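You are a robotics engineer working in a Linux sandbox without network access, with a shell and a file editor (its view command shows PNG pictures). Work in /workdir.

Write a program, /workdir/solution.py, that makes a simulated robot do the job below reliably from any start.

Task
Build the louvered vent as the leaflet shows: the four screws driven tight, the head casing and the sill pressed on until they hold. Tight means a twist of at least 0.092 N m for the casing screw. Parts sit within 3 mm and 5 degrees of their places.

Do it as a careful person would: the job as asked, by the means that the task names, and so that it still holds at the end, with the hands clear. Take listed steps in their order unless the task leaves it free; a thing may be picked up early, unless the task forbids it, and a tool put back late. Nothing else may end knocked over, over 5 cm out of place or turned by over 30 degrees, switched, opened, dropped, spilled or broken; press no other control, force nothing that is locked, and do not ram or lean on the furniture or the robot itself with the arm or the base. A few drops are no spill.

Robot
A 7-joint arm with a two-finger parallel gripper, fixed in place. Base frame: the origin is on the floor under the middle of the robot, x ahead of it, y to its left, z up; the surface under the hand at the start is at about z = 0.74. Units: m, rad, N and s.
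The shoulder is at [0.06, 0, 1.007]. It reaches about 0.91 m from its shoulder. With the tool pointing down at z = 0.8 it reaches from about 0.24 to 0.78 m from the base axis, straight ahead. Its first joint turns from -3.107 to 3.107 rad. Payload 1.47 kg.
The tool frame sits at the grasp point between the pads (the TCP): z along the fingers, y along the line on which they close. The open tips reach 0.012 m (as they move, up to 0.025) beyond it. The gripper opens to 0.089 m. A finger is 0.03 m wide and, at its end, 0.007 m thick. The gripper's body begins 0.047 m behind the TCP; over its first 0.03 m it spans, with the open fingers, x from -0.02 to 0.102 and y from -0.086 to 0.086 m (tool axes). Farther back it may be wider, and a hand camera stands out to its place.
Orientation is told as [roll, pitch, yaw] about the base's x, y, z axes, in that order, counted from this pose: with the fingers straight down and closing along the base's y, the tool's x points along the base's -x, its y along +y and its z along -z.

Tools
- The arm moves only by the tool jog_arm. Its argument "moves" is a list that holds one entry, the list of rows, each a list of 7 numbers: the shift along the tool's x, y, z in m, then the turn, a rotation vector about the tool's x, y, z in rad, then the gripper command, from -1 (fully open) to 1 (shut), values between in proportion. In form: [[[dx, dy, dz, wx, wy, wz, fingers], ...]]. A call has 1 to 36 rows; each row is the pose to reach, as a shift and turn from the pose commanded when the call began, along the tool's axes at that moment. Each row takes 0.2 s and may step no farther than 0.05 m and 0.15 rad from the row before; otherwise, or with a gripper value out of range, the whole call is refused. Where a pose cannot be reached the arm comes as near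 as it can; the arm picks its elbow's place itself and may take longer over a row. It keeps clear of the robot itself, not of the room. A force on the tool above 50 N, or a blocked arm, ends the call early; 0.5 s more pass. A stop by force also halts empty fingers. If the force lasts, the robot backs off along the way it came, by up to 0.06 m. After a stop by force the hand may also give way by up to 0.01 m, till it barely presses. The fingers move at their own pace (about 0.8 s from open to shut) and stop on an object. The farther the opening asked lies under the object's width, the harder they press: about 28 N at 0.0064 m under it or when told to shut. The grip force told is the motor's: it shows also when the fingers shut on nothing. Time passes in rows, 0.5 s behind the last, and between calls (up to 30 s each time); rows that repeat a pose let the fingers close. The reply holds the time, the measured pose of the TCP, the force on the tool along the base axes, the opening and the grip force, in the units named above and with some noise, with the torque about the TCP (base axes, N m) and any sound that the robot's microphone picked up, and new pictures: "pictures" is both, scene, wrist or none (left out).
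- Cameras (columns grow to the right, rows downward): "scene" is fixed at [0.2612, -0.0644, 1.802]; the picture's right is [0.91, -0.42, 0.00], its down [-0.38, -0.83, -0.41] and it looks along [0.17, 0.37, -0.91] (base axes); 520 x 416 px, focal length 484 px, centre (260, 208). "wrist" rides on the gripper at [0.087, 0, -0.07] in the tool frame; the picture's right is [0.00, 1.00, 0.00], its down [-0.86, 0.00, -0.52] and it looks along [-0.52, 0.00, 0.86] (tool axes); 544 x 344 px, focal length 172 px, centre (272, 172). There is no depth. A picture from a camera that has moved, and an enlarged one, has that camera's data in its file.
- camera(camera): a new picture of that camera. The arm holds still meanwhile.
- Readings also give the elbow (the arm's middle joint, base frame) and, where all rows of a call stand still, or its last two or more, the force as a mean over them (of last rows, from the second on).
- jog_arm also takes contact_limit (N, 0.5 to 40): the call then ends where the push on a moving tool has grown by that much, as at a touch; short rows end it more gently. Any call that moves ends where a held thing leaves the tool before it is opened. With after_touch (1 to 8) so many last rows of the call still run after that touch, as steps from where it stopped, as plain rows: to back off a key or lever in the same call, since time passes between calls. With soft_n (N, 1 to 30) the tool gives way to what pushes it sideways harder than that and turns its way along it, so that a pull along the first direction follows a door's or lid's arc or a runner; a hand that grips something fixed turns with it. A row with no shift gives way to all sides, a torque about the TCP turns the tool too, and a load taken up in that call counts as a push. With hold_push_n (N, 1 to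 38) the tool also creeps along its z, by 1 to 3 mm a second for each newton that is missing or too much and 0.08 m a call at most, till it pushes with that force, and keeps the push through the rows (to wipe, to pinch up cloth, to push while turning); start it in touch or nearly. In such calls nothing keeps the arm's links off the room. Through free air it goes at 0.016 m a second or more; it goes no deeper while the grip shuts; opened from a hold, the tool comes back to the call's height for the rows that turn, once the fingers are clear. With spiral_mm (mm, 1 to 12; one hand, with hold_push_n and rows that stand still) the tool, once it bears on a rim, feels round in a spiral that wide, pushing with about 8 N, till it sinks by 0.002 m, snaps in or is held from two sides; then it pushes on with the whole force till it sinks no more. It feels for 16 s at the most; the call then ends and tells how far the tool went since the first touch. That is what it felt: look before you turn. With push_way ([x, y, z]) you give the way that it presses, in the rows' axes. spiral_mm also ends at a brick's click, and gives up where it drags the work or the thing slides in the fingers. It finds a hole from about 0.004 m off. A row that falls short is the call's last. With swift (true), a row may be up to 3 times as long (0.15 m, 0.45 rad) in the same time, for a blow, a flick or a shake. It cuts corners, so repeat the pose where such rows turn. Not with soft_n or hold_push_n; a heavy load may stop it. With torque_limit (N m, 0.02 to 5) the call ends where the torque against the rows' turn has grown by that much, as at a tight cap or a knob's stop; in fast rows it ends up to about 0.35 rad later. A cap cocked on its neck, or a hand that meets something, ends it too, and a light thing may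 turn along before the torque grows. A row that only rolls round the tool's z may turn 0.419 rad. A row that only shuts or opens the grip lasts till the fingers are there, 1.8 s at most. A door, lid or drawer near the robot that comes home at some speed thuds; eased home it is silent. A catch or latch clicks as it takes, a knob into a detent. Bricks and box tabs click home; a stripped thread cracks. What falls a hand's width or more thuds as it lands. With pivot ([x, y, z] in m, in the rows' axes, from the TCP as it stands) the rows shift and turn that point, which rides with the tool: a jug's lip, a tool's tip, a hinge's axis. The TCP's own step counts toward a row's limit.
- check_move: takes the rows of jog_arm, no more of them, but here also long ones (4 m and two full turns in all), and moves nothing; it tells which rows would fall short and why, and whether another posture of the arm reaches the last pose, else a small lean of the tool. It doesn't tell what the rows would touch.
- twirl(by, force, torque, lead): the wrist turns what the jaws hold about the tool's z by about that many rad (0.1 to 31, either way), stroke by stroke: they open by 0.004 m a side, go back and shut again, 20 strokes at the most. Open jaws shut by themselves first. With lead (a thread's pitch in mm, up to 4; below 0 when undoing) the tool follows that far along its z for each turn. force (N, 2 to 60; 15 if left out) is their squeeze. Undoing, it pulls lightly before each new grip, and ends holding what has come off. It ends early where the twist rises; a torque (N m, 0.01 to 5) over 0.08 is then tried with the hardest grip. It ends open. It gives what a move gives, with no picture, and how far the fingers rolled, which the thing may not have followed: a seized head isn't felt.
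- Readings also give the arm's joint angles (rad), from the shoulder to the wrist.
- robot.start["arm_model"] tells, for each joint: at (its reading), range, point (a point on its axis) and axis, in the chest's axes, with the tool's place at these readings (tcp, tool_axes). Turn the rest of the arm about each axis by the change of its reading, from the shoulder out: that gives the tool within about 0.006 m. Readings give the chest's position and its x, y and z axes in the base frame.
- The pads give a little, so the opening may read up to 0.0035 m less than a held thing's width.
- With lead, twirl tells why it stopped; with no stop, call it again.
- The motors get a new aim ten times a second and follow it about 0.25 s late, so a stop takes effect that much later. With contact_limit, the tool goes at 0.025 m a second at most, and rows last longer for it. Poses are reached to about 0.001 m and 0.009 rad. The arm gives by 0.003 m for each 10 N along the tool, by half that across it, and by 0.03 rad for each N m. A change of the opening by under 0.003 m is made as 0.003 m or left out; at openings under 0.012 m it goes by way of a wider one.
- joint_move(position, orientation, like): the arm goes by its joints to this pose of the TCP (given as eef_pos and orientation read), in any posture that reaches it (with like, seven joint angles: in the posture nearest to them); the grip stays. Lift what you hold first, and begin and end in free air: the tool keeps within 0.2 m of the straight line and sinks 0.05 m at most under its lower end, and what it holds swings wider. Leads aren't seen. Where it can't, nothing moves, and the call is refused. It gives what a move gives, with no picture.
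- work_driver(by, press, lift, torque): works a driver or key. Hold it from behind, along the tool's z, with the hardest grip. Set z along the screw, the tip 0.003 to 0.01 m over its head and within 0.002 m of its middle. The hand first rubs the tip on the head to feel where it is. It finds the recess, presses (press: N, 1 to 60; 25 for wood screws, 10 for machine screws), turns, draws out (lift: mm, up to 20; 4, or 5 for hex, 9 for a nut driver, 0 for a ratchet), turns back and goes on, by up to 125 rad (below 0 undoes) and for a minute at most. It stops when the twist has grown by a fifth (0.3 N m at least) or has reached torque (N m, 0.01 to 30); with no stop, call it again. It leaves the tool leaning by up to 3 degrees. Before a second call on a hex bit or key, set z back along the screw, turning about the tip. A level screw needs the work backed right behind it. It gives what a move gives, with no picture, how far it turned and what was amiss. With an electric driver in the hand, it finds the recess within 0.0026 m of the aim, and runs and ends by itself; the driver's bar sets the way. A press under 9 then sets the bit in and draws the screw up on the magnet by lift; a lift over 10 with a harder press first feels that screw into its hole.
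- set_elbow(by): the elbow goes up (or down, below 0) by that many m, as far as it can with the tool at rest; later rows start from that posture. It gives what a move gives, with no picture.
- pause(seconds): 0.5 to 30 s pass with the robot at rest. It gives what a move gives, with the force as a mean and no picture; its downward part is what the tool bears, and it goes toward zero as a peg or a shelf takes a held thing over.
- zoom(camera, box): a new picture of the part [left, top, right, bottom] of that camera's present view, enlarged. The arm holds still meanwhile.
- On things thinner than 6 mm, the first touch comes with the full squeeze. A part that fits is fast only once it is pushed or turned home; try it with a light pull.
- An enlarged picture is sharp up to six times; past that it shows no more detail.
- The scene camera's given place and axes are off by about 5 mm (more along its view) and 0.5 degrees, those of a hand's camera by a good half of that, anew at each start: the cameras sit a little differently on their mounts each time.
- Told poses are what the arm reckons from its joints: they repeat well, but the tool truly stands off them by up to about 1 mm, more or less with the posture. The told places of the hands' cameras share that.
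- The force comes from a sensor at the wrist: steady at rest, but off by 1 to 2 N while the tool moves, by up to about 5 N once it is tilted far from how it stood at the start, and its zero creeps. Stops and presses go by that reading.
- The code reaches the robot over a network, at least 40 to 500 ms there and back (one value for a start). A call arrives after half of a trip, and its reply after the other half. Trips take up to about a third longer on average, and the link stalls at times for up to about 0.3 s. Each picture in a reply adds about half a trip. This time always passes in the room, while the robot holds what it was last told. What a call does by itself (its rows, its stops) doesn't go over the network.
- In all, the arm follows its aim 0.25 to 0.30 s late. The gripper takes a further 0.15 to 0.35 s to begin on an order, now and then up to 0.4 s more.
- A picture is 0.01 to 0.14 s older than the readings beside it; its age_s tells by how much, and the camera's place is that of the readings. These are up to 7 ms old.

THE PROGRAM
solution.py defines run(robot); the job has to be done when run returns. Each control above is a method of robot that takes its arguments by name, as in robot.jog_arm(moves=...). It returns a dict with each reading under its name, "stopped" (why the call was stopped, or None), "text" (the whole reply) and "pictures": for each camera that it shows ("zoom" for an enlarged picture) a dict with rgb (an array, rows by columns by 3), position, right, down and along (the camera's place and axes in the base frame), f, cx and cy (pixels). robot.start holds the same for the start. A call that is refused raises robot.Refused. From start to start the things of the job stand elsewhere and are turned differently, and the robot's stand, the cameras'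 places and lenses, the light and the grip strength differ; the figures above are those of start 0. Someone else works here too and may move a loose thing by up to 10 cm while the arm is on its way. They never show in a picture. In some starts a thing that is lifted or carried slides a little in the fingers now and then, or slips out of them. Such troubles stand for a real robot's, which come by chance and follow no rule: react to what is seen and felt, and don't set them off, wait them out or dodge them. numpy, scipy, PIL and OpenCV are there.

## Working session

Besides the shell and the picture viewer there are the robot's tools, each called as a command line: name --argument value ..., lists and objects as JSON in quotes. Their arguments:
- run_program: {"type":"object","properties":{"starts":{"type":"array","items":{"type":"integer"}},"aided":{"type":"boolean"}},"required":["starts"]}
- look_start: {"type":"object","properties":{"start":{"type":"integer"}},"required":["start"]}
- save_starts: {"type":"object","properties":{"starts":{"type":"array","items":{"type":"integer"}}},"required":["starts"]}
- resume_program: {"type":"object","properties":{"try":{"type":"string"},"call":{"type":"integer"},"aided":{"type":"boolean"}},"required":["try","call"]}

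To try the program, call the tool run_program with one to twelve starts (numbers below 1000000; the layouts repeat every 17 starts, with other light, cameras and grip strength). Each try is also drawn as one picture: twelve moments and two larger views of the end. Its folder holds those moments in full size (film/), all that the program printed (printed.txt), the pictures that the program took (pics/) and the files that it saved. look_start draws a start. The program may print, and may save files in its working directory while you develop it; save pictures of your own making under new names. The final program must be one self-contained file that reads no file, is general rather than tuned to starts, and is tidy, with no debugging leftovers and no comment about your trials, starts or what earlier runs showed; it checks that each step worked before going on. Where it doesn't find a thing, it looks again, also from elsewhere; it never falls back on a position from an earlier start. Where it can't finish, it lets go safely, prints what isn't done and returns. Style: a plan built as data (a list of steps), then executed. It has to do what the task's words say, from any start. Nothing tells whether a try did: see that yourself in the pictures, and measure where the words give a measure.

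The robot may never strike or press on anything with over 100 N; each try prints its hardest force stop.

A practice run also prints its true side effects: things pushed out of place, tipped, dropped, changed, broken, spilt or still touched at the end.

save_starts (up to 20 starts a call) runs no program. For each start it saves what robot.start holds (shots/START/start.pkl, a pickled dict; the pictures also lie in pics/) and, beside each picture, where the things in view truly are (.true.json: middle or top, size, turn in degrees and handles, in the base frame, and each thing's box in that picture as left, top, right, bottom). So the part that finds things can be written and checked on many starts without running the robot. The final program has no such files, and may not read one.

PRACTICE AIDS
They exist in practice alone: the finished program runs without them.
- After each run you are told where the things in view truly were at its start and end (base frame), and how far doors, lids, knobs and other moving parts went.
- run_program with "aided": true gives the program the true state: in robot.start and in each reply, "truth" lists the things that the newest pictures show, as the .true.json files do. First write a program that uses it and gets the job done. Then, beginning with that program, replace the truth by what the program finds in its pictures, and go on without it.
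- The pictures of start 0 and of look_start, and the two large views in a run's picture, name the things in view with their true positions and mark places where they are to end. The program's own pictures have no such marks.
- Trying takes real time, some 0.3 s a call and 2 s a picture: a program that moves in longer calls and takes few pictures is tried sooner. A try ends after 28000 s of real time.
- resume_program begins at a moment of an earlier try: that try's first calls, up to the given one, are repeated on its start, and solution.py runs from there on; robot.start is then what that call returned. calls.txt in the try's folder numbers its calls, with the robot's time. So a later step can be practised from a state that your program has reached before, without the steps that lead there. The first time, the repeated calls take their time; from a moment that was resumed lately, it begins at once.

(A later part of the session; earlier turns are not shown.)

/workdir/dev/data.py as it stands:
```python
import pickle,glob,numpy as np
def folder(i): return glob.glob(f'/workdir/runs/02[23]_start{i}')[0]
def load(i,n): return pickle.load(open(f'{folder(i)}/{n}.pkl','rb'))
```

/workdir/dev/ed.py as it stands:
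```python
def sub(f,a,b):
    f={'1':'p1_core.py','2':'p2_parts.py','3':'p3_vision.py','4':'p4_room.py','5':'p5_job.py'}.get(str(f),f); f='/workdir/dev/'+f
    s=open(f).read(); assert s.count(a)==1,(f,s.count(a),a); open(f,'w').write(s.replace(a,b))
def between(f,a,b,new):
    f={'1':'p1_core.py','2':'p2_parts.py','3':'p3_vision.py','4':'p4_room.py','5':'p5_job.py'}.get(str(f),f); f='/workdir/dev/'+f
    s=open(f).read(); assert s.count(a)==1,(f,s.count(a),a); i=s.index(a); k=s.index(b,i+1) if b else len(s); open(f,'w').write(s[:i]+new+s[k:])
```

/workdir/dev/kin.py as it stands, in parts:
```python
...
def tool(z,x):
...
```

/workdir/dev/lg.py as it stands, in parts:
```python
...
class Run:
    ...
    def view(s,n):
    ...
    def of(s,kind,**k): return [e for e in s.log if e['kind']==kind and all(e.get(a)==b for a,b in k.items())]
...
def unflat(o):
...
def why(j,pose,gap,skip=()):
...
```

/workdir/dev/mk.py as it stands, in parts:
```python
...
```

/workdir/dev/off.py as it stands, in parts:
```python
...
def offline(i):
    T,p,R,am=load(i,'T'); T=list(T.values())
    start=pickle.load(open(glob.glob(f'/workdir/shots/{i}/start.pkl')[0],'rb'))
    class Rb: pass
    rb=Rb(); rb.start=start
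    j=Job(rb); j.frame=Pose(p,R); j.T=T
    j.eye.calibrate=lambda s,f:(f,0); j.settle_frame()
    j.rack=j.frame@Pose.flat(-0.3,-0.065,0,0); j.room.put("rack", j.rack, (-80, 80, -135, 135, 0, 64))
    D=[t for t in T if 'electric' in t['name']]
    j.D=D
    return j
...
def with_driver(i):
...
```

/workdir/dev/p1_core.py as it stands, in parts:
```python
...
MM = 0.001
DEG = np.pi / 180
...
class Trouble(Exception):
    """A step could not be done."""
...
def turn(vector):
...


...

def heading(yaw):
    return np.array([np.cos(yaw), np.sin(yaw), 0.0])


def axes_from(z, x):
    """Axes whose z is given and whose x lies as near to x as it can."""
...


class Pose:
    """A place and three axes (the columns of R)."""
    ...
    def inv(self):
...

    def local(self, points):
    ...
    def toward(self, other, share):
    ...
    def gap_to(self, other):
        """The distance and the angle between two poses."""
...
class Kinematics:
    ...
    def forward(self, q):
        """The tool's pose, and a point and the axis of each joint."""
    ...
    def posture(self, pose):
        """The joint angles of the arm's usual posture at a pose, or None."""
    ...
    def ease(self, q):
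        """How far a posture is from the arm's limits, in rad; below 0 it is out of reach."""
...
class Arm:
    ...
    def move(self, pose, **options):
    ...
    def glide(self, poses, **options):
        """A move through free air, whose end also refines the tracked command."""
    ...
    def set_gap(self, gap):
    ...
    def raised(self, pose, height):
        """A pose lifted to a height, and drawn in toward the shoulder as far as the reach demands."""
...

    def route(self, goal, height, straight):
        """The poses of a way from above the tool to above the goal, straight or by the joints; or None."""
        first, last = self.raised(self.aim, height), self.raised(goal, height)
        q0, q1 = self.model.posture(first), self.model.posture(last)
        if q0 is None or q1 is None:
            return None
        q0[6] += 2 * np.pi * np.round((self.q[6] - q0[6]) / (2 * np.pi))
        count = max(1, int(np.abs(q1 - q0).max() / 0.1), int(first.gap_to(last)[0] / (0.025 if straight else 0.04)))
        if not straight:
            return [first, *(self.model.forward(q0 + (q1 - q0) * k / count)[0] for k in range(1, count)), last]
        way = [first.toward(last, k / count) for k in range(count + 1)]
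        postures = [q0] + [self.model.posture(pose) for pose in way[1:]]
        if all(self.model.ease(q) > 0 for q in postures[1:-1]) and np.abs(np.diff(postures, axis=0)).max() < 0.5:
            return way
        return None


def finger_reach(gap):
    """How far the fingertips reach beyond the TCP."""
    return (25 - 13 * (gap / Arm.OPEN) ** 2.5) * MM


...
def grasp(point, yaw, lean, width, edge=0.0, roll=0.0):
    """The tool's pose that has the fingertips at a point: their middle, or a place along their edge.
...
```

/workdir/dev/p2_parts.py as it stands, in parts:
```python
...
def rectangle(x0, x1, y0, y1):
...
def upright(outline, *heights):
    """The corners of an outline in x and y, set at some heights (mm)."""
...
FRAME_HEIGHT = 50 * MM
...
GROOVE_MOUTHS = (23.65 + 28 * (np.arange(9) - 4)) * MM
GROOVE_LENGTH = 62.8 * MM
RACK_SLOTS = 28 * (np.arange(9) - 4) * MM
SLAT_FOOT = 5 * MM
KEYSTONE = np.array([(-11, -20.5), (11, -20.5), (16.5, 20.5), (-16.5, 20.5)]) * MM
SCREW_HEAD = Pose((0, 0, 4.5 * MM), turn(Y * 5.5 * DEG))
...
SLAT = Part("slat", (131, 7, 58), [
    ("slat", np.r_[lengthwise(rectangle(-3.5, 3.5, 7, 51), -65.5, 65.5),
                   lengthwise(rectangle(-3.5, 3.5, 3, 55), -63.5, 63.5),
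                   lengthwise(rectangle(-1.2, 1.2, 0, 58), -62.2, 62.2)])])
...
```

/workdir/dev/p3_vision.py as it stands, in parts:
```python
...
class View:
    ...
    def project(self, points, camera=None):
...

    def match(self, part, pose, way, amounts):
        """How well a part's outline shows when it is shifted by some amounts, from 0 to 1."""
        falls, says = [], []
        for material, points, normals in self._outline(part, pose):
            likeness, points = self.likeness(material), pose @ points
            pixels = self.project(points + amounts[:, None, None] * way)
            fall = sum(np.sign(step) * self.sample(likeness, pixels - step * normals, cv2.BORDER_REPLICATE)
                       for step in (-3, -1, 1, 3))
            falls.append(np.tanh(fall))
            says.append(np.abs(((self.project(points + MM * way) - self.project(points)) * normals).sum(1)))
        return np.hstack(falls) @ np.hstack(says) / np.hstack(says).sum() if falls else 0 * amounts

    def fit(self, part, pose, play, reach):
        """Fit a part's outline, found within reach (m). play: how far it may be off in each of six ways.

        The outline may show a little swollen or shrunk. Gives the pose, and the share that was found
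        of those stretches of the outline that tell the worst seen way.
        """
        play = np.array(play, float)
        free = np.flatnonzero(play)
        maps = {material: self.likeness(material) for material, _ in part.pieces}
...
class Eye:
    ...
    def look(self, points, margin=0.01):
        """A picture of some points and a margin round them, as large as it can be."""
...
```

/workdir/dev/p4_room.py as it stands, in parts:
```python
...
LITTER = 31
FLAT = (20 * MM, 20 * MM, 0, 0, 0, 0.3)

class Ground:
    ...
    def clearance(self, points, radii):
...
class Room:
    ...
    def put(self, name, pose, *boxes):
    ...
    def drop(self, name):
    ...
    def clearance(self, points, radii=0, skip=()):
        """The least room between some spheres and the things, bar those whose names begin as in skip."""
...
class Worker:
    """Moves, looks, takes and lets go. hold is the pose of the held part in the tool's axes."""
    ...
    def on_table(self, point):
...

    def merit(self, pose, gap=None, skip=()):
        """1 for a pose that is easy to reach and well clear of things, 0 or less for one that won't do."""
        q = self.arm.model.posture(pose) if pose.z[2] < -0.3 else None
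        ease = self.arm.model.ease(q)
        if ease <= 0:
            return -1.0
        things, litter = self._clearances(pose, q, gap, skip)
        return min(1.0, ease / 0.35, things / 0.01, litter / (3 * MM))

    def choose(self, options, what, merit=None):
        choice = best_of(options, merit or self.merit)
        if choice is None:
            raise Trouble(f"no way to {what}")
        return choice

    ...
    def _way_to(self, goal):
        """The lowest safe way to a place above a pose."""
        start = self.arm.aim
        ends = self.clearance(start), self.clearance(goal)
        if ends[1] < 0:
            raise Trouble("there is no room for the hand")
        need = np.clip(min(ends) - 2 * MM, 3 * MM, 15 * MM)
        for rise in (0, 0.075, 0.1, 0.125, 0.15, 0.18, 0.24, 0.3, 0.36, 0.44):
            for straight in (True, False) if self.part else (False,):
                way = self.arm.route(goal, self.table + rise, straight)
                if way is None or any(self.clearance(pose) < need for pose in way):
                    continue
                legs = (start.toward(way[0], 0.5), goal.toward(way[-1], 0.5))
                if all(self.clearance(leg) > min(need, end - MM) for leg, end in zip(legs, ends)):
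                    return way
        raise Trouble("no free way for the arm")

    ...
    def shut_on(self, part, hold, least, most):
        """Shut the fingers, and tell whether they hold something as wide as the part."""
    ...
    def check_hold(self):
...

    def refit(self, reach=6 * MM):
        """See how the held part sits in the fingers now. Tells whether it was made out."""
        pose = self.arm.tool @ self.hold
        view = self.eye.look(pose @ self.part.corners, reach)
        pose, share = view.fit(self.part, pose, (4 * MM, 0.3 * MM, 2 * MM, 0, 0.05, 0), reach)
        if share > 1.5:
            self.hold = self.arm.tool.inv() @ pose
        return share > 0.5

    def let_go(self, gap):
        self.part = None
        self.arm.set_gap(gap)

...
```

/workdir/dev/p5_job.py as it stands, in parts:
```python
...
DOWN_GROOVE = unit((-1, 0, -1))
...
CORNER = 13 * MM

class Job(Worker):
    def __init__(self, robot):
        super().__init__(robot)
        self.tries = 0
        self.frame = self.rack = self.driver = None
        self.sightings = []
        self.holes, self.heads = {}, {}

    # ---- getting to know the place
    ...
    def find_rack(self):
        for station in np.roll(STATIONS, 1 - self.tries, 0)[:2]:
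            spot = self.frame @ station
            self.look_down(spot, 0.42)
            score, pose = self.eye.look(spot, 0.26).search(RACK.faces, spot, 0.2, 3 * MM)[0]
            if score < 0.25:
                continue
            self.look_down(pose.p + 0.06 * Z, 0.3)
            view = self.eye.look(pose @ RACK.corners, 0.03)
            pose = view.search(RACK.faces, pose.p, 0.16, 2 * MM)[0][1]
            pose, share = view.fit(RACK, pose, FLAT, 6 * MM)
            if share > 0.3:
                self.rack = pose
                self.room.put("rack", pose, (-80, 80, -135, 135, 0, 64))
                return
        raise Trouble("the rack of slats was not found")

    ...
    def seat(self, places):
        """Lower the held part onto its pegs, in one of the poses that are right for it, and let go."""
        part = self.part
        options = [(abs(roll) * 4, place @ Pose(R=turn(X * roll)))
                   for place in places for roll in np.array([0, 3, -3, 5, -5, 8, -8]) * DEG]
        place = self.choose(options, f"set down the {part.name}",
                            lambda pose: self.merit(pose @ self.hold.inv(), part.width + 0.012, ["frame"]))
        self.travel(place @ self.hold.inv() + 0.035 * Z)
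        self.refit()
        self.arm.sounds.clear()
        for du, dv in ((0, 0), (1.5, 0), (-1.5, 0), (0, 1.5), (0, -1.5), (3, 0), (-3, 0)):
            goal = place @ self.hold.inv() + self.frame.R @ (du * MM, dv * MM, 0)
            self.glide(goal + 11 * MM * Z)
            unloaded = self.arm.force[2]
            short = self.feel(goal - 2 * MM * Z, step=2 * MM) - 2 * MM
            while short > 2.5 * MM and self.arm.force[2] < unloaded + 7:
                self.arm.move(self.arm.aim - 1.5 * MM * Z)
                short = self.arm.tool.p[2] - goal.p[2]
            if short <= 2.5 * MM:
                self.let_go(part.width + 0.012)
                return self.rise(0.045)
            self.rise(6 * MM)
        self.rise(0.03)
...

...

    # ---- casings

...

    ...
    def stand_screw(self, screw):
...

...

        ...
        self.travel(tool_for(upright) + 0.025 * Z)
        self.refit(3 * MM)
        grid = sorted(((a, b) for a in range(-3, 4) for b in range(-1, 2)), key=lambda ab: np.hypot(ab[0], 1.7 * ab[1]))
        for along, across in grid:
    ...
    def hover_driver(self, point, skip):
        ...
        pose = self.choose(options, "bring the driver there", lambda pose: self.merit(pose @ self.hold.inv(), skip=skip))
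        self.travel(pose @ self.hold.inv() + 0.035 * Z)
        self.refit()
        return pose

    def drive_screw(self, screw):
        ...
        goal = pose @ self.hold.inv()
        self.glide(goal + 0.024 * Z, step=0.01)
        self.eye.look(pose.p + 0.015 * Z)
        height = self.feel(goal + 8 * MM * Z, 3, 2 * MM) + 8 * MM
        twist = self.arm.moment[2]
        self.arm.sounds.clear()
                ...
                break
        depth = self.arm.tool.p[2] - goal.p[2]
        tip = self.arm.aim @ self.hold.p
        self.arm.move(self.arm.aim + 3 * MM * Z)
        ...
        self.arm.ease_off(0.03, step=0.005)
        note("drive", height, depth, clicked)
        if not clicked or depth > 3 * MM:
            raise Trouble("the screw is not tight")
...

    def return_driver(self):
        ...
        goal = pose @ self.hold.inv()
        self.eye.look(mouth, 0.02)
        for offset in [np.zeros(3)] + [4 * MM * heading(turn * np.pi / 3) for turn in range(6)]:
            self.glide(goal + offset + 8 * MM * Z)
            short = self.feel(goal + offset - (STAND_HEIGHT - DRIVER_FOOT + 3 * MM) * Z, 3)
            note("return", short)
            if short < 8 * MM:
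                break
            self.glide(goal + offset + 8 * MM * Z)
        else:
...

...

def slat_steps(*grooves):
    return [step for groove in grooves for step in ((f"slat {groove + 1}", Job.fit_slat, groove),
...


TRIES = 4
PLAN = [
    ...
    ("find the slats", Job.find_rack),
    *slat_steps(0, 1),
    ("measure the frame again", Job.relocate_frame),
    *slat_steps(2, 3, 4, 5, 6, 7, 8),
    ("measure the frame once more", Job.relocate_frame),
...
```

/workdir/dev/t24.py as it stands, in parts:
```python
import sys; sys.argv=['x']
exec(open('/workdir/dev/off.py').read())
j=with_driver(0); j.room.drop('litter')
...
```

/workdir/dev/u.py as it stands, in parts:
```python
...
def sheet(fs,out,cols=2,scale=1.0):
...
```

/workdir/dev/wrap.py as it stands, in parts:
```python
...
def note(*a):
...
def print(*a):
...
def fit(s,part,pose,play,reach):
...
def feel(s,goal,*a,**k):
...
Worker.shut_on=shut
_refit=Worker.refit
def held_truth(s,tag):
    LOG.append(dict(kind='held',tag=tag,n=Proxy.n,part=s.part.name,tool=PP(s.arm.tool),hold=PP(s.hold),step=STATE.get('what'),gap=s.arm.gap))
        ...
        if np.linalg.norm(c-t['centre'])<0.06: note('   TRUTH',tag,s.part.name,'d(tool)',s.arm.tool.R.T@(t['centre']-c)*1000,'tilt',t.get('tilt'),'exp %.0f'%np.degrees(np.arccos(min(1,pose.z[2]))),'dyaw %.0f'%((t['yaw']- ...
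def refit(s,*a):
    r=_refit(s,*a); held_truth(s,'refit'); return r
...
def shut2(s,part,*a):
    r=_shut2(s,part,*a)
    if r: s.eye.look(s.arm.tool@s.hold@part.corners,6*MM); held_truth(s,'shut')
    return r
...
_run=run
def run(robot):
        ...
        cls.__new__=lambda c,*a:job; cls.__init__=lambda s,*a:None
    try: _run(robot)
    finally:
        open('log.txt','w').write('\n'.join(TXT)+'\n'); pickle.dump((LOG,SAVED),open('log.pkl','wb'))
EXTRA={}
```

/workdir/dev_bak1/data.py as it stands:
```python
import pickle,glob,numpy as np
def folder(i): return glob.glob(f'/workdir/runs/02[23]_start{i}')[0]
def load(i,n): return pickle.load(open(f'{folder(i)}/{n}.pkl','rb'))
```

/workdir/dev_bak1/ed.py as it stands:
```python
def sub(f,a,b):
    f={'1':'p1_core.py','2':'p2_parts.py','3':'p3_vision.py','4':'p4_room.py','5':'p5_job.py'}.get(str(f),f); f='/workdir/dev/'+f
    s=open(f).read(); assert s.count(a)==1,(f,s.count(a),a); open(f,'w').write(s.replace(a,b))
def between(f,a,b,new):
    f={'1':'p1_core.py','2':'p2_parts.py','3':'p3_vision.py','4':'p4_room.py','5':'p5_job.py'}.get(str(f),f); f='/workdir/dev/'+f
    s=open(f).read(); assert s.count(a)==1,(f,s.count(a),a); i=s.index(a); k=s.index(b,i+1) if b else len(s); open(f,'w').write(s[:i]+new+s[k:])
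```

```bash
cd /workdir/dev; cat > t25.py <<'EOF'
__name__='x'; exec(open('/workdir/dev/lg.py').read())
r=Run('035_start0'); j=unflat(list(r.saved.values())[-1][1])
ims=[]
for e in r.of('survey')[4:]:
    v=r.view(e['n']); im=v.rgb.copy()
    for pose,b in ((j.rack,rectangle(-80,80,-135,135)),):
        cv2.polylines(im,[np.int32(v.project(pose@upright(b,25))+0.5)],True,(255,0,255),1)
    for b,z in ((rectangle(-180,180,-96,96),12),(rectangle(-147,147,-64,64),50)): cv2.polylines(im,[np.int32(v.project(j.frame@upright(b,z))+0.5)],True,(0,255,255),1)
    ims.append(im)
sheet(ims[:3]+ims[4:7],'/workdir/pics/a.png',3,0.9)
print(j.frame.local(j.rack.p)*1000,np.degrees(j.rack.yaw-j.frame.yaw))
EOF
python3 t25.py
```

```text
[-300.   -66.5    0. ] 180.15533970592185
```

View /workdir/pics/a.png

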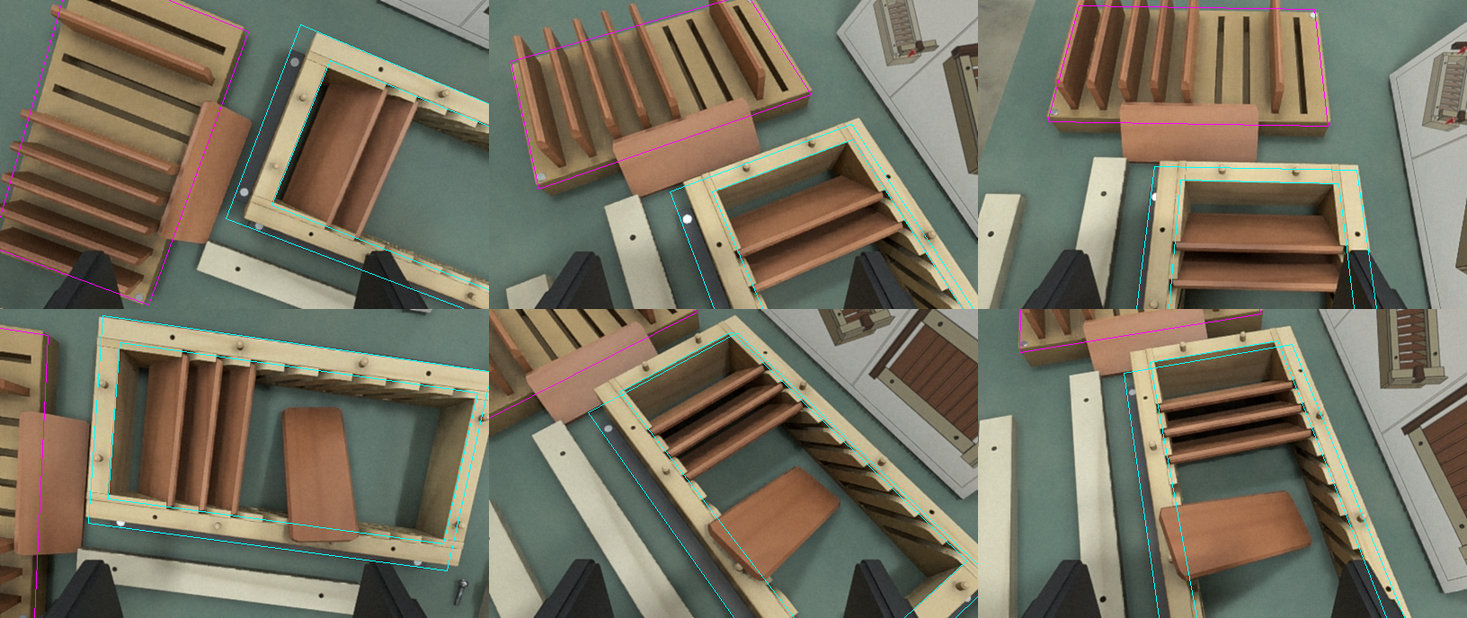

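```bash
cd /workdir/dev; cat > e_.py <<'EOF'
from ed import *
# ---- level carrying
between(1,'''    def route(self, goal''','''def finger_reach''','''    def routes(self, goal, height, level):
        """The ways from above the tool to above a goal: by the joints, or straight with the load kept level."""
        first, last = self.raised(self.aim, height), self.raised(goal, height)
        q0, q1 = self.model.posture(first), self.model.posture(last)
        if q0 is None or q1 is None:
            return
        q0[6] += 2 * np.pi * np.round((self.q[6] - q0[6]) / (2 * np.pi))
        distance = first.gap_to(last)[0]
        if not level:
            count = max(1, int(np.abs(q1 - q0).max() / 0.1), int(distance / 0.04))
            yield [first, *(self.model.forward(q0 + (q1 - q0) * k / count)[0] for k in range(1, count)), last]
            return
        change = last.R @ first.R.T
        tilt = turn_between(change[2], Z)
        nearest = Pose(R=change @ turn(-tilt)).yaw
        for twist in (nearest, nearest - np.copysign(2 * np.pi, nearest)):
            count = max(1, int(np.hypot(twist, np.linalg.norm(tilt)) / 0.11), int(distance / 0.025))
            way = [Pose(first.p + share * (last.p - first.p), turn(share * twist * Z) @ turn(share * tilt) @ first.R)
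                   for share in np.linspace(0, 1, count + 1)]
            postures = [q0] + [self.model.posture(pose) for pose in way[1:]]
            if all(self.model.ease(q) > 0 for q in postures[1:-1]) and np.abs(np.diff(postures, axis=0)).max() < 0.5:
                yield way


''')
sub(1,'''def heading(yaw):''','''def turn_between(a, b):
    """The rotation vector of the least turn that takes one unit vector to another."""
    axis = np.cross(a, b)
    sine = np.linalg.norm(axis)
    return axis * np.arctan2(sine, a @ b) / max(sine, 1e-12)


def heading(yaw):''')
between(4,'''        need = np.clip(min(ends)''','''        raise Trouble("no free way''','''        need = np.clip(min(ends) - 2 * MM, 3 * MM, SLIDE if self.part else 15 * MM)
        for level, rise in product((True, False) if self.part else (False,), RISES):
            for way in self.arm.routes(goal, self.table + rise, level):
                legs = (start.toward(way[0], 0.5), goal.toward(way[-1], 0.5))
                if (all(self.clearance(pose) >= need for pose in way)
                        and all(self.clearance(leg) > min(need, end - MM) for leg, end in zip(legs, ends))):
                    return way
''')
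sub(4,'''FLAT = (''','''SLIDE = 22 * MM
RISES = (0, 0.075, 0.1, 0.125, 0.15, 0.18, 0.21, 0.25, 0.3, 0.36, 0.44)
FLAT = (''')
sub(4,'''    def merit(self, pose, gap=None, skip=()):''','''    def merit(self, pose, gap=None, skip=(), margin=0.01):''')
sub(4,'things / 0.01, litter','things / margin, litter')
between(4,'''    def refit(self''','''    def let_go''','''    def gauge(self, place):
        """Touch the held part down at a pose where it will rest, to learn how far it has slid in the fingers."""
        goal = place @ self.hold.inv()
        self.glide(goal + SLIDE * Z)
        slid = self.feel(goal - 4 * MM * Z, step=3 * MM) - 4 * MM
        self.hold = (goal + slid * Z).inv() @ place
        self.rise(4 * MM)

''')
between(3,'''    def match(self''','''    def fit(self''','')
# ---- parts
sub(2,'''SLAT_FOOT = 5 * MM
''','''RACK_BOXES = [(-80, 80, -135, 135, 0, 4), (-80, -67.5, -135, 135, 0, 25), (67.5, 80, -135, 135, 0, 25),
              *((-80, 80, max(y - 10, -135), min(y + 10, 135), 0, 25) for y in range(-126, 127, 28))]
RACK_HEIGHT = 25 * MM
SLAT_BOX = (-65.5, 65.5, -3.5, 3.5, 0, 58)
SLAT_FOOT = 5 * MM
PEG_HEIGHT = 8 * MM
''')
sub(5,'''                self.room.put("rack", pose, (-80, 80, -135, 135, 0, 64))
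''','''                self.room.put("rack", pose, *RACK_BOXES)
                for slot in self.slots:
                    self.room.put(f"slat {slot}", self.slot_pose(slot), SLAT_BOX)
''')
sub(5,'''        self.holes, self.heads = {}, {}
''','''        self.slots, self.grooves = list(range(9)), [*range(1, 9), 0]
        self.target = self.unpushed = None
        self.holes, self.heads = {}, {}
''')
between(5,'''        self.travel(place @ self.hold.inv() + 0.035 * Z)''','''    # ---- casings''','''        self.travel(place @ self.hold.inv() + 0.04 * Z)
        self.arm.sounds.clear()
        for attempt, (du, dv) in enumerate(((0, 0), (0, 0), (1.5, 0), (-1.5, 0), (0, 1.5), (0, -1.5), (3, 0), (-3, 0))):
            if attempt == 1:
                self.gauge(place + PEG_HEIGHT * Z + 7 * MM * place.x)
            goal = place @ self.hold.inv() + self.frame.R @ (du * MM, dv * MM, 0)
            self.glide(goal + (12 * MM if attempt else PEG_HEIGHT + SLIDE) * Z)
            unloaded = self.arm.force[2]
            short = self.feel(goal - 2 * MM * Z, step=2.5 * MM) - 2 * MM
            while short > 2.5 * MM and self.arm.force[2] < unloaded + 7:
                self.arm.move(self.arm.aim - 1.5 * MM * Z)
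                self.check_hold()
                short = self.arm.tool.p[2] - goal.p[2]
            if short <= 2.5 * MM:
                self.let_go(part.width + 0.012)
                return self.rise(0.045)
            self.rise(12 * MM)
        self.rise(0.03)
        raise Trouble(f"the {part.name} does not go onto its pegs")

    # ---- slats

    def slot_pose(self, slot):
        return self.rack @ Pose((0, RACK_SLOTS[slot], SLAT_FOOT))

    def slat_pose(self, groove, depth):
        """The pose of a slat whose lower edge is a depth into a groove."""
        mouth = Pose((GROOVE_MOUTHS[groove], 0, FRAME_HEIGHT), axes_from(-DOWN_GROOVE, Y))
        return self.frame @ (mouth + depth * DOWN_GROOVE)

    def target_for(self, hand, gap):
        """The first empty groove, and the depth, to which a slat can be brought with the hand so placed on it."""
        for depth, groove in product((24 * MM, 18 * MM), self.grooves):
            worth = min(self.merit(self.slat_pose(groove, way) @ hand, gap, ["litter"], 3 * MM) for way in (depth, -0.045))
            if worth > 0.3:
                return groove, depth
        return None

    def take_slat(self):
        slot = self.slots[0]
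        pose = self.slot_pose(slot)

        def merit(option):
            way, hand, width = option
            return min(self.merit(way @ hand, width + 0.009, [f"slat {slot}"], 1.5 * MM),
                       *(self.merit(self.slat_pose(groove, way) @ hand, width + 6 * MM, ["litter"], 2 * MM) for way in (depth, -0.045)))

        groove = self.grooves[0]
        depth = 24 * MM if 0 < groove < 8 else 20 * MM
        options = [(cost, (pose @ flip, hand, width)) for cost, hand, width in slat_grips() for flip in SLAT_FLIPS[:2]]
        pose, hand, width = self.choose(options, "take a slat", merit)
        self.target, grip = (groove, depth), pose @ hand
        self.arm.set_gap(width + 0.009)
        self.travel(grip + 0.045 * Z)
        self.glide(grip + 0.03 * Z)
        if self.feel(grip) > 4 * MM or not self.shut_on(SLAT, self.arm.tool.inv() @ pose, 4.5 * MM, 9 * MM):
            self.rise(0.045)
            raise Trouble("the fingers missed the slat")
        self.hold.p[1] = 0
        self.room.drop(f"slat {self.slots.pop(0)}")
        self.rise(0.082)

    def insert_slat(self):
        groove, depth = self.target
        self.travel(self.slat_pose(groove, -0.045) @ self.hold.inv())
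        for along, across in ((0, 0), (2.5, 0), (-2.5, 0), (0, 1.5), (0, -1.5), (5, 0), (-5, 0)):
            hand = Pose((along * MM, across * MM, 0)) @ self.hold.inv()
            self.glide(self.slat_pose(groove, -SLIDE) @ hand)
            if self.feel(self.slat_pose(groove, depth) @ hand) < 5 * MM:
                self.let_go(self.grip_gap + 6 * MM)
                self.unpushed = groove
                return self.glide(self.slat_pose(groove, depth - 0.035) @ hand)
        self.glide(self.slat_pose(groove, -0.045) @ hand)
        raise Trouble("the slat does not go into its grooves")

    def push_slat(self, groove, offset):
        """Push a slat down its grooves with shut fingers. Tells how far short of home it ended."""
        home = self.slat_pose(groove, GROOVE_LENGTH)
        options = []
        for (rank, lean), roll in product(enumerate(np.array([20, -20, 30, -30, 40, -40]) * DEG), (23, 35)):
            side = np.sign(lean)
            hand = grasp((offset, 0, SLAT.height), (lean < 0) * np.pi, lean, 0, -side * CORNER, -side * roll * DEG)
            options.append((0.05 * rank + (roll - 23) / 40, home @ hand))
        goal = self.choose(options, "push the slat",
                           lambda pose: min(self.merit(pose + out * home.z, MM, ["frame"]) for out in (0, 0.055)))
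        self.arm.set_gap(0)
        self.travel(goal + 0.055 * home.z)
        short = self.feel(goal - 5 * MM * home.z, 6) - 5 * MM
        self.glide(goal + 0.055 * home.z)
        return short

    def fit_slat(self):
        if self.unpushed is None:
            if self.part is not SLAT:
                if self.leads[SLAT]:
                    self.retrieve_slat()
                else:
                    self.take_slat()
            self.insert_slat()
        groove = self.unpushed
        shorts = [self.push_slat(groove, 0)]
        if shorts[0] > 3 * MM:
            shorts = [self.push_slat(groove, offset) for offset in (0.035, -0.035, 0)]
        self.unpushed, home = None, self.slat_pose(groove, GROOVE_LENGTH)
        if np.abs(shorts).max() > 3 * MM:
            self.leads[SLAT].append(self.on_table(home.p))
            raise Trouble("the slat is not home in its grooves")
        self.grooves.remove(groove)
        self.room.put(f"frame's louver {groove}", home, SLAT_BOX)

    def retrieve_slat(self):
        raise SystemExit

''')
sub(5,'''class Job(Worker):''','''SLAT_FLIPS = [Pose(SLAT.height / 2 * Z, turn(np.pi * axis)) @ Pose(-SLAT.height / 2 * Z) for axis in (0 * Z, Z, X, Y)]


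def slat_grips():
    """The ways to hold a slat: their cost, the tool's pose in the slat's axes, and the width that is held."""
    for (rank, lean), offset, level in product(enumerate((-30, -20, 20, 40, 50)), (0, 25), (38, 45)):
        hand = grasp((-offset * MM, 0, level * MM), (lean < 0) * np.pi, lean * DEG, SLAT.width)
        yield 0.1 * rank + offset / 100 + (level - 38) / 40, hand, SLAT.width


class Job(Worker):''')
sub(5,'''        self.refit(3 * MM)
''','')
sub(5,'''        self.travel(pose @ self.hold.inv() + 0.035 * Z)
        self.refit()
''','''        self.travel(pose @ self.hold.inv() + 0.045 * Z)
''')
sub(5,'''        self.glide(goal + 0.024 * Z, step=0.01)
        self.eye.look(pose.p + 0.015 * Z)
        height = self.feel(goal + 8 * MM * Z, 3, 2 * MM) + 8 * MM
''','''        self.feel(goal + 8 * MM * Z, 3, 2.5 * MM)
        touch = self.arm.tool.p[2]
''')
sub(5,'''        depth = self.arm.tool.p[2] - goal.p[2]
        tip =''','''        sunk, depth = touch - self.arm.tool.p[2], self.arm.tool.p[2] - goal.p[2]
        tip =''')
sub(5,'''        note("drive", height, depth, clicked)
        if not clicked or depth > 3 * MM:''','''        note("drive", sunk, depth, clicked)
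        if not clicked or depth > 3 * MM and sunk < 10 * MM:''')
sub(5,'''        self.eye.look(mouth, 0.02)
''','')
sub(5,'''            self.glide(goal + offset + 8 * MM * Z)
            short = self.feel''','''            self.glide(goal + offset + 0.03 * Z)
            short = self.feel''')
sub(5,'''            if short < 8 * MM:
                break
            self.glide(goal + offset + 8 * MM * Z)''','''            if short < 0.04:
                break
            self.glide(goal + offset + 0.03 * Z)''')
between(5,'''def slat_steps''','''TRIES''','')
sub(5,'TRIES = 4','TRIES = 6')
sub(5,'''    *slat_steps(0, 1),''','''    *[(f"slat {slat}", Job.fit_slat) for slat in (1, 2)],''')
sub(5,'''    *slat_steps(2, 3, 4, 5, 6, 7, 8),''','''    *[(f"slat {slat}", Job.fit_slat) for slat in range(3, 10)],''')
between('wrap.py','''_refit=Worker.refit
''','''def held_truth''','')
between('wrap.py','''def refit(s,*a):''','''_shut2=''','''_travel=Worker.travel
def travel(s,goal):
    _travel(s,goal)
    if s.part and AIDED(): s.eye.look(s.arm.tool@s.hold@s.part.corners,0.02); held_truth(s,'refit')
Worker.travel=travel
def AIDED(): return 'truth' in STATE['robot'].start
''')
sub('wrap.py',"    if r: s.eye.look","    if r and AIDED(): s.eye.look")
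sub('wrap.py',"    try: _run(robot)\n","    try: _run(robot)\n    except SystemExit: print('exit')\n")
sub('off.py','''j.room.put("rack", j.rack, (-80, 80, -135, 135, 0, 64))''','''j.room.put("rack", j.rack, *RACK_BOXES); [j.room.put(f"slat {s}", j.slot_pose(s), SLAT_BOX) for s in range(9)]''')
EOF
python3 e_.py; python3 mk.py; grep -h "drive \|return " ../runs/03[23]_start[03]/log.txt | grep -v "==" | head -12; cat > t26.py <<'EOF'
import sys; sys.argv=['x']
exec(open('/workdir/dev/off.py').read())
class Stop(Exception): pass
for i in range(17):
    j=with_driver(i); out=[]; t=time.time()
    _c=j.choose
    def ch(options,what,merit=None):
        r=_c(options,what,merit); j.got=r; j.worth=merit(r); raise Stop
    j.choose=ch
    for k in range(9):
        try: j.take_slat()
        except Stop:
            pose,hand,w=j.got; out.append('%d/%d/%.1f'%(round(np.degrees(np.arcsin(hand.x[2]))),round((hand@(0,0,0.022))[2]*1000-3),j.worth))
            g=j.grooves[0]; j.room.drop(f'slat {j.slots.pop(0)}')
            j.arm.aim=pose@hand+0.082*Z; j.arm.q=j.arm.model.posture(j.arm.aim); j.part=SLAT; j.hold=hand.inv(); j.arm.gap=0.007
            try:
                way=j._way_to(j.slat_pose(g,-0.045)@hand); out[-1]+=' %d^%d~%d'%(len(way),(max(p.p[2] for p in way)-j.table)*1000,max(abs(np.degrees(np.arcsin((p@j.hold).x[2]))) for p in way))
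            except Trouble as e: out[-1]+=str(e)
            j.part=None; j.room.put(f"frame's louver {j.grooves.pop(0)}",j.slat_pose(g,GROOVE_LENGTH),SLAT_BOX)
        except Trouble: out.append('NONE'); j.slots.pop(0); j.grooves.pop(0)
    print(i,' | '.join(out),'%.1fs'%(time.time()-t))
EOF
python3 t26.py
```

```text
[465] drive 0.013164285642194018 0.0009612463802114446 True
[477] drive 0.012163026982291776 0.0008612463802113446 True
[490] drive 0.012152298955433745 0.0010612463802114336 True
[502] drive 0.012160391587245387 0.0009612463802114446 True
[507] return 0.002062510476840907
[483] drive 0.013672406969586905 0.0003714682625242105 True
[497] drive 0.011376381058188357 0.0003714682625242105 True
[510] drive 0.010966360039233921 0.0004714682625241995 True
[523] drive 0.011372342814864468 0.00017146826252423253 True
[528] return 0.0013736198031100524
0 -20/38/1.0 44^150~0 | -30/38/1.0 30^180~13 | -30/38/1.0 31^181~14 | -30/38/1.0 16^150~0 | -30/38/1.0 17^150~0 | -20/38/1.0 18^150~0 | -30/38/1.0 19^150~0 | -30/45/1.0 21^154~0 | -20/38/0.9 16^148~0 5.1s
1 -20/38/1.0 44^150~0 | -20/38/1.0 44^150~0 | -20/38/1.0 44^150~0 | -20/38/1.0 44^150~0 | -30/38/1.0 17^150~0 | -20/38/1.0 18^148~0 | -30/38/1.0 19^150~0 | -30/45/1.0 21^179~0 | -20/38/1.0 16^148~0 2.7s
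2 -30/38/1.0 44^150~0 | -30/38/1.0 44^150~0 | -30/38/1.0 44^150~0 | -30/38/1.0 32^209~14 | -30/38/1.0 33^209~15 | -20/38/1.0 34^179~11 | -30/38/1.0 19^150~0 | -30/45/1.0 21^154~0 | -30/38/1.0 16^147~0 5.5s
3 -30/38/1.0 44^150~0 | -30/38/1.0 44^150~0 | -30/38/1.0 44^150~0 | -30/38/1.0 44^150~0 | -30/38/1.0 44^150~0 | -20/38/1.0 33^179~9 | -30/38/1.0 32^209~14 | -30/45/1.0 34^250~15 | -30/38/1.0 32^179~17 6.9s
4 -30/38/1.0 44^150~0 | -30/38/1.0 44^150~0 | -30/38/1.0 44^150~0 | -30/38/1.0 44^150~0 | -30/38/1.0 44^150~0 | -20/38/1.0 44^179~0 | -30/38/1.0 44^250~0 | -30/45/1.0 34^300~13 | -30/38/1.0 31^181~15 6.3s
5 -30/38/1.0 44^150~0 | -30/38/1.0 44^150~0 | -30/38/1.0 44^150~0 | -30/38/1.0 44^150~0 | -30/38/1.0 44^150~0 | -20/38/1.0 44^150~0 | -30/38/1.0 32^209~13 | -30/45/1.0 33^209~14 | -30/38/1.0 16^147~0 5.5s
6 -20/38/1.0 44^150~0 | -20/38/1.0 44^150~0 | -30/38/1.0 44^150~0 | -30/38/1.0 44^150~0 | -30/38/1.0 44^150~0 | -20/38/1.0 44^150~0 | -30/38/1.0 19^150~0 | -30/45/1.0 21^154~0 | -20/38/1.0 16^148~0 3.2s
7 -30/38/1.0 44^150~0 | -30/38/1.0 44^150~0 | -30/38/1.0 44^150~0 | -30/38/1.0 44^150~0 | -30/38/1.0 44^150~0 | -20/38/1.0 44^150~0 | -30/38/1.0 44^150~0 | -30/45/1.0 44^154~0 | -30/38/1.0 31^181~15 4.3s
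8 -20/38/1.0 44^150~0 | -20/38/1.0 44^150~0 | -20/38/1.0 44^150~0 | -20/38/1.0 17^150~0 | -20/38/1.0 17^150~0 | -20/38/1.0 18^150~0 | -30/38/1.0 19^150~0 | -30/45/1.0 21^154~0 | -20/38/0.9 16^148~0 2.8s
9 -30/38/1.0 44^150~0 | -30/38/1.0 44^150~0 | -30/38/1.0 44^150~0 | -30/38/1.0 44^150~0 | -30/38/1.0 44^150~0 | -20/38/1.0 44^179~0 | -30/38/1.0 44^179~0 | -30/45/1.0 44^209~0 | -30/38/1.0 44^179~0 3.8s
10 -30/38/0.9 44^150~0 | -30/38/1.0 44^150~0 | -30/38/1.0 44^150~0 | -30/38/1.0 44^150~0 | -30/38/1.0 44^150~0 | -20/38/1.0 44^150~0 | -30/38/1.0 32^209~13 | -30/45/1.0 21^154~0 | -20/38/1.0 16^148~0 4.5s
11 -30/38/1.0 44^150~0 | -30/38/1.0 44^150~0 | -30/38/1.0 44^150~0 | -30/38/1.0 44^150~0 | -30/38/1.0 44^150~0 | -20/38/1.0 44^150~0 | -30/38/1.0 44^150~0 | -30/45/1.0 44^154~0 | -30/38/1.0 44^179~0 3.4s
12 -30/38/1.0 44^150~0 | -30/38/1.0 44^150~0 | -30/38/1.0 44^150~0 | -30/38/1.0 44^150~0 | -30/38/1.0 44^150~0 | -20/38/1.0 44^179~0 | -30/38/1.0 33^300~13 | -30/45/1.0 34^300~14 | -30/38/1.0 44^179~0 5.8s
13 -20/38/1.0 44^150~0 | -20/38/1.0 44^150~0 | -20/38/1.0 44^150~0 | -30/38/1.0 44^150~0 | -30/38/1.0 44^150~0 | -20/38/1.0 44^150~0 | -30/38/1.0 44^150~0 | -30/45/1.0 21^154~0 | -20/38/1.0 16^148~0 2.7s
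14 -30/38/1.0 32^209~16 | -30/38/1.0 33^209~16 | -30/38/1.0 33^209~16 | -30/38/1.0 34^209~17 | -30/38/1.0 17^150~0 | -20/38/1.0 18^148~0 | -30/38/1.0 19^179~0 | -30/45/1.0 21^179~0 | -30/38/0.3 16^147~0 5.5s
15 -30/38/0.9 44^150~0 | -30/38/1.0 44^150~0 | -30/38/1.0 44^150~0 | -30/38/1.0 44^150~0 | -30/38/1.0 44^150~0 | -20/38/1.0 44^150~0 | -30/38/1.0 44^150~0 | -30/45/1.0 44^154~0 | -20/38/1.0 44^148~0 3.1s
16 -30/38/1.0 44^150~0 | -30/38/1.0 44^150~0 | -30/38/1.0 32^209~14 | -30/38/1.0 31^179~14 | -30/38/1.0 32^179~14 | -20/38/1.0 34^179~12 | -30/38/1.0 19^150~0 | -30/45/1.0 21^154~0 | -30/38/1.0 16^147~0 6.9s
```

```bash
cd /workdir/dev; cat > e_.py <<'EOF'
from ed import *
sub(5,'''            return min(self.merit(way @ hand, width + 0.009, [f"slat {slot}"], 1.5 * MM),
                       *(self.merit(self.slat_pose(groove, way) @ hand, width + 6 * MM, ["litter"], 2 * MM) for way in (depth, -0.045)))
''','''            worth = min(self.merit(way @ hand, width + 0.009, [f"slat {slot}"], 1.5 * MM),
                        *(self.merit(self.slat_pose(groove, way) @ hand, width + 6 * MM, ["litter"], 2 * MM) for way in (depth, -0.045)))
            return worth * self.nearness(way @ hand, self.slat_pose(groove, depth) @ hand) if worth > 0 else worth
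''')
sub(4,'''    def choose(self''','''    def nearness(self, first, second):
        """1 for two poses between which no joint has to turn far, less for others."""
        change = np.abs(self.arm.model.posture(first) - self.arm.model.posture(second)).max()
        return 1.0 if change < np.pi else 0.5

    def choose(self''')
EOF
python3 e_.py; python3 t26.py | sed 's/\/1.0//g; s/~0//g; s/\/38//g'
```

```text
0 -20 44^150 | -30 30^180~13 | -30 31^181~14 | -30 16^150 | -30 17^150 | -20 18^150 | -30 19^150 | -30/45 21^154 | -20/0.9 16^148 5.2s
1 -20 44^150 | -20 44^150 | -20 44^150 | -20 44^150 | -30 17^150 | -20 18^148 | -30 19^150 | -30/45 21^179 | -20 16^148 2.9s
2 -30 44^150 | -30 44^150 | -30 44^150 | -30 32^209~14 | -30 33^209~15 | -20 34^179~11 | -30 19^150 | -30/45 21^154 | -30 16^147 5.6s
3 -30 44^150 | -30 44^150 | -30 44^150 | -30 44^150 | -30 44^150 | -20 33^179~9 | -30 32^209~14 | -30/45 34^250~15 | -30 32^179~17 6.9s
4 -30 44^150 | -30 44^150 | -30 44^150 | -30 44^150 | -30 44^150 | -20 44^179 | -30 44^250 | -30/45 34^300~13 | -30 31^181~15 6.1s
5 -30 44^150 | -30 44^150 | -30 44^150 | -30 44^150 | -30 44^150 | -20 44^150 | -30 32^209~13 | -30/45 33^209~14 | -30 16^147 5.6s
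6 -20 44^150 | -20 44^150 | -30 44^150 | -30 44^150 | -30 44^150 | -20 44^150 | -30 19^150 | -30/45 21^154 | -20 16^148 3.3s
7 -30 44^150 | -30 44^150 | -30 44^150 | -30 44^150 | -30 44^150 | -20 44^150 | -30 44^150 | -30/45 44^154 | -30 31^181~15 4.3s
8 -20 44^150 | -20 44^150 | -20 44^150 | -20 17^150 | -20 17^150 | -20 18^150 | -30 19^150 | -30/45 21^154 | -20/0.9 16^148 2.9s
9 -30 44^150 | -30 44^150 | -30 44^150 | -30 44^150 | -30 44^150 | -20 44^179 | -30 44^179 | -30/45 44^209 | -30 44^179 4.0s
10 -30/0.9 44^150 | -30 44^150 | -30 44^150 | -30 44^150 | -30 44^150 | -20 44^150 | -30 32^209~13 | -30/45 21^154 | -20 16^148 4.6s
11 -30 44^150 | -30 44^150 | -30 44^150 | -30 44^150 | -30 44^150 | -20 44^150 | -30 44^150 | -30/45 44^154 | -30 44^179 3.5s
12 -30 44^150 | -30 44^150 | -30 44^150 | -30 44^150 | -30 44^150 | -20 44^179 | -30 33^300~13 | -30/45 34^300~14 | -30 44^179 6.2s
13 -20 44^150 | -20 44^150 | -20 44^150 | -30 44^150 | -30 44^150 | -20 44^150 | -30 44^150 | -30/45 21^154 | -20 16^148 2.9s
14 -30 32^209~16 | -30 33^209~16 | -30 33^209~16 | -30 34^209~17 | -30 17^150 | -20 18^148 | -30 19^179 | -30/45 21^179 | -30/0.3 16^147 5.8s
15 -30/0.9 44^150 | -30 44^150 | -30 44^150 | -30 44^150 | -30 44^150 | -20 44^150 | -30 44^150 | -30/45 44^154 | -20 44^148 3.3s
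16 -30 44^150 | -30 44^150 | -30 32^209~14 | -30 31^179~14 | -30 32^179~14 | -20 34^179~12 | -30 19^150 | -30/45 21^154 | -30 16^147 6.9s
```

```bash
cd /workdir/dev; cat > t27.py <<'EOF'
import sys; sys.argv=['x']
exec(open('/workdir/dev/off.py').read())
np.set_printoptions(precision=1)
for i in (7,9):
  j=with_driver(i); print(i,j.frame.local(j.arm.model.shoulder)*1000)
  for slot in (0,8):
   for lean in (-30,20):
    hand=grasp((0,0,38*MM),(lean<0)*np.pi,lean*DEG,SLAT.width)
    print(slot,lean,'place',why(j,j.slat_pose(slot//2,0.024)@hand,0.013,['litter']))
    for f in SLAT_FLIPS[:2]: print('      pick',why(j,j.slot_pose(slot)@f@hand,0.016,[f'slat {slot}']))
EOF
python3 t27.py
```

```text
7 [ -57.8 -513.   267. ]
0 -30 place ease 0.34 frame 16 q [0.5 0.3 0.  2.3 1.6 0.8 1.8]
      pick ease 0.69 slat 1 2 q [ 1.6  0.4  0.   2.1 -0.4  1.1 -0.5]
      pick ease 0.17 slat 1 2 q [1.3 0.1 0.  2.6 1.1 0.5 1.1]
0 20 place ease 0.54 frame 27 q [ 0.5  0.4  0.   2.2  1.3  0.9 -1.1]
      pick ease 0.51 slat 1 2 q [ 1.5  0.3  0.   2.2 -0.3  1.   2.5]
      pick ease 0.18 slat 1 2 q [ 1.3  0.   0.   2.6  0.7  0.5 -1.7]
8 -30 place ease 0.58 frame 16 q [0.3 0.4 0.  2.2 1.3 0.9 1.8]
      pick ease 0.60 slat 7 2 q [ 1.4  0.9  0.   1.1 -0.4  1.4 -0.8]
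      pick ease 0.64 slat 7 2 q [1.  0.6 0.  1.8 0.8 0.8 1.3]
8 20 place ease 0.72 frame 23 q [ 0.3  0.5  0.   2.   1.1  1.  -1.1]
      pick ease 0.78 slat 7 2 q [ 1.3  0.8  0.   1.3 -0.3  1.2  2.2]
      pick ease 0.61 slat 7 2 q [ 1.1  0.6  0.   1.7  0.5  0.8 -1.6]
9 [-150.1 -495.   266.8]
0 -30 place ease 0.49 frame 16 q [-0.5  0.3  0.   2.3  1.3  0.9  1.8]
      pick ease 0.38 slat 1 2 q [ 0.7  0.2  0.   2.4 -0.5  1.  -0.5]
      pick ease 0.03 slat 1 2 q [ 0.2 -0.1  0.   2.7  1.   0.6  0.9]
0 20 place ease 0.62 frame 27 q [-0.5  0.4  0.   2.1  1.1  1.  -1.1]
      pick ease 0.27 slat 1 2 q [ 0.6  0.1  0.   2.5 -0.4  0.8  2.5]
      pick ease 0.02 slat 1 2 q [ 0.3 -0.1  0.   2.7  0.7  0.5 -1.9]
8 -30 place ease 0.73 frame 16 q [-0.7  0.5  0.   2.   1.1  1.1  1.9]
      pick ease 1.01 slat 7 2 q [ 0.5  0.7  0.   1.6 -0.5  1.2 -0.8]
      pick ease 0.68 slat 7 2 q [0.1 0.5 0.  1.9 0.7 0.8 1.1]
8 20 place ease 0.88 frame 23 q [-0.7  0.6  0.   1.9  0.9  1.2 -1.1]
      pick ease 0.87 slat 7 2 q [ 0.4  0.6  0.   1.7 -0.4  1.   2.2]
      pick ease 0.61 slat 7 2 q [ 0.2  0.5  0.   1.9  0.5  0.8 -1.8]
```

```bash
cd /workdir/dev; cat > t27.py <<'EOF'
import sys; sys.argv=['x']
exec(open('/workdir/dev/off.py').read())
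j=with_driver(7); hand=grasp((0,0,38*MM),np.pi,-30*DEG,SLAT.width); m=j.arm.model
for f in SLAT_FLIPS[:2]:
    first=j.slot_pose(2)@f@hand+0.09*Z; last=j.slat_pose(3,-0.045)@hand+0.04*Z
    change = last.R @ first.R.T; tilt = turn_between(change[2], Z); nearest = Pose(R=change @ turn(-tilt)).yaw
    for twist in (nearest, nearest - np.copysign(2 * np.pi, nearest)):
        print('twist',twist,j.frame.R.T@first.z,j.frame.R.T@last.z)
        for share in np.linspace(0,1,6):
            p=Pose(first.p + share * (last.p - first.p), turn(share * twist * Z) @ turn(share * tilt) @ first.R); print('   ',m.posture(p),'%.2f'%m.ease(m.posture(p)))
EOF
python3 t27.py
```

```text
twist 1.5707963267948968 [ 0.5 -0.  -0.9] [-0.6  0.5 -0.6]
    [ 1.5  0.3  0.   1.8 -0.4  1.4 -0.7] 0.92
    [ 1.4  0.1  0.   2.2 -0.7  1.  -0.8] 0.51
    [ 1.1 -0.2  0.   2.6 -1.   0.5 -1. ] 0.19
    [ 1.  -0.1  0.   2.7  0.6 -0.2 -2.8] -0.34
    [ 0.6 -0.1  0.   2.5  1.5  0.5  2.1] 0.26
    [0.2 0.2 0.  2.1 1.1 1.  2. ] 0.61
twist -4.71238898038469 [ 0.5 -0.  -0.9] [-0.6  0.5 -0.6]
    [ 1.5  0.3  0.   1.8 -0.4  1.4 -0.7] 0.92
    [ 1.3  0.4  0.   1.7 -0.2  1.5 -0. ] 1.06
    [1.  0.5 0.  1.6 0.  1.7 0.6] 1.01
    [0.7 0.5 0.  1.5 0.3 1.7 1.2] 1.00
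    [0.4 0.4 0.  1.8 0.6 1.5 1.7] 0.98
    [0.2 0.2 0.  2.1 1.1 1.  2. ] 0.61
twist -1.5707963267948966 [-0.5  0.  -0.9] [-0.6  0.5 -0.6]
    [ 1.1 -0.   0.   2.4  0.8  0.7  1.4] 0.36
    [ 0.9 -0.   0.   2.4  0.8  0.8  1.6] 0.37
    [ 0.7 -0.   0.   2.3  0.8  0.9  1.7] 0.41
    [0.5 0.1 0.  2.3 0.9 1.  1.8] 0.48
    [0.4 0.1 0.  2.2 1.  1.  1.9] 0.54
    [0.2 0.2 0.  2.1 1.1 1.  2. ] 0.61
twist 4.71238898038469 [-0.5  0.  -0.9] [-0.6  0.5 -0.6]
    [ 1.1 -0.   0.   2.4  0.8  0.7  1.4] 0.36
    [1.  0.3 0.  1.8 0.3 1.5 0.8] 0.95
    [ 1.1  0.4  0.   1.7 -0.3  1.6  0.2] 1.05
    [ 1.1  0.1  0.   2.3 -0.9  1.  -0.3] 0.47
    [ 0.7 -0.   0.   2.7  0.2 -0.4 -2.3] -0.52
    [0.2 0.2 0.  2.1 1.1 1.  2. ] 0.61
```

```bash
cd /workdir/dev; cat > e_.py <<'EOF'
from ed import *
between(4,'''    def nearness(self''','''    def choose(self''','''    def nearness(self, first, second):
        """1 for two poses between which the joints need not turn, and the less the more they do."""
        return np.exp(-np.abs(self.arm.model.posture(first) - self.arm.model.posture(second)).sum() / 20)

''')
EOF
python3 e_.py; python3 t26.py | sed 's/\/1.0//g; s/~0//g; s/\/38//g' | head -9; python3 mk.py
```

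```text
0 -20/0.9 16^150 | -30/0.9 16^150 | -30/0.9 16^150 | -30/0.9 16^150 | -30/0.9 17^150 | -20/0.9 18^150 | -30/0.9 19^150 | -30/45/0.9 21^154 | -20/0.8 16^148 3.1s
1 -20/0.8 16^150 | -20/0.9 16^150 | -20/0.9 16^150 | -20/0.9 17^150 | -30/0.9 17^150 | -20/0.9 18^148 | -30/0.9 19^150 | -30/45/0.9 21^179 | -20/0.8 16^148 2.8s
2 -30/0.9 16^150 | -30/0.9 16^150 | -30/0.9 16^150 | -30/0.9 16^150 | -30/0.9 17^150 | -20/0.9 18^150 | -30/0.9 19^150 | -30/45/0.9 21^154 | -30/0.9 16^147 2.7s
3 -30/0.8 44^150 | -30/0.9 16^150 | -30/0.9 16^150 | -30/0.9 16^150 | -30/0.9 17^150 | -20/0.9 18^179 | -30/0.9 19^150 | -30/45/0.9 21^154 | -30/0.9 16^147 2.6s
4 -30/0.7 44^150 | -30/0.7 44^150 | -30/0.9 16^150 | -30/0.9 16^150 | -30/0.9 17^150 | -20/0.9 18^148 | -30/0.9 19^150 | -30/45/0.9 21^154 | -30/0.9 16^147 2.4s
5 -30/0.8 16^150 | -30/0.9 16^150 | -30/0.9 16^150 | -30/0.9 16^150 | -30/0.9 17^150 | -20/0.9 18^150 | -30/0.9 19^150 | -30/45/0.9 21^154 | -30/0.9 16^147 2.7s
6 -20/0.8 16^150 | -20/0.9 16^150 | -30/0.9 16^150 | -30/0.9 16^150 | -30/0.9 17^150 | -20/0.9 18^150 | -30/0.9 19^150 | -30/45/0.9 21^154 | -20/0.9 16^148 2.9s
7 -30/0.7 44^150 | -30/0.7 44^150 | -30/0.9 16^150 | -30/0.9 16^150 | -30/0.9 17^150 | -20/0.9 18^150 | -30/0.9 19^150 | -30/45/0.9 21^154 | -30/0.9 16^147 2.8s
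8 -20/0.8 16^150 | -20/0.9 16^150 | -20/0.9 16^150 | -20/0.9 17^150 | -20/0.9 17^150 | -20/0.9 18^150 | -30/0.8 19^150 | -30/45/0.9 21^154 | -20/0.7 16^148 2.8s
```

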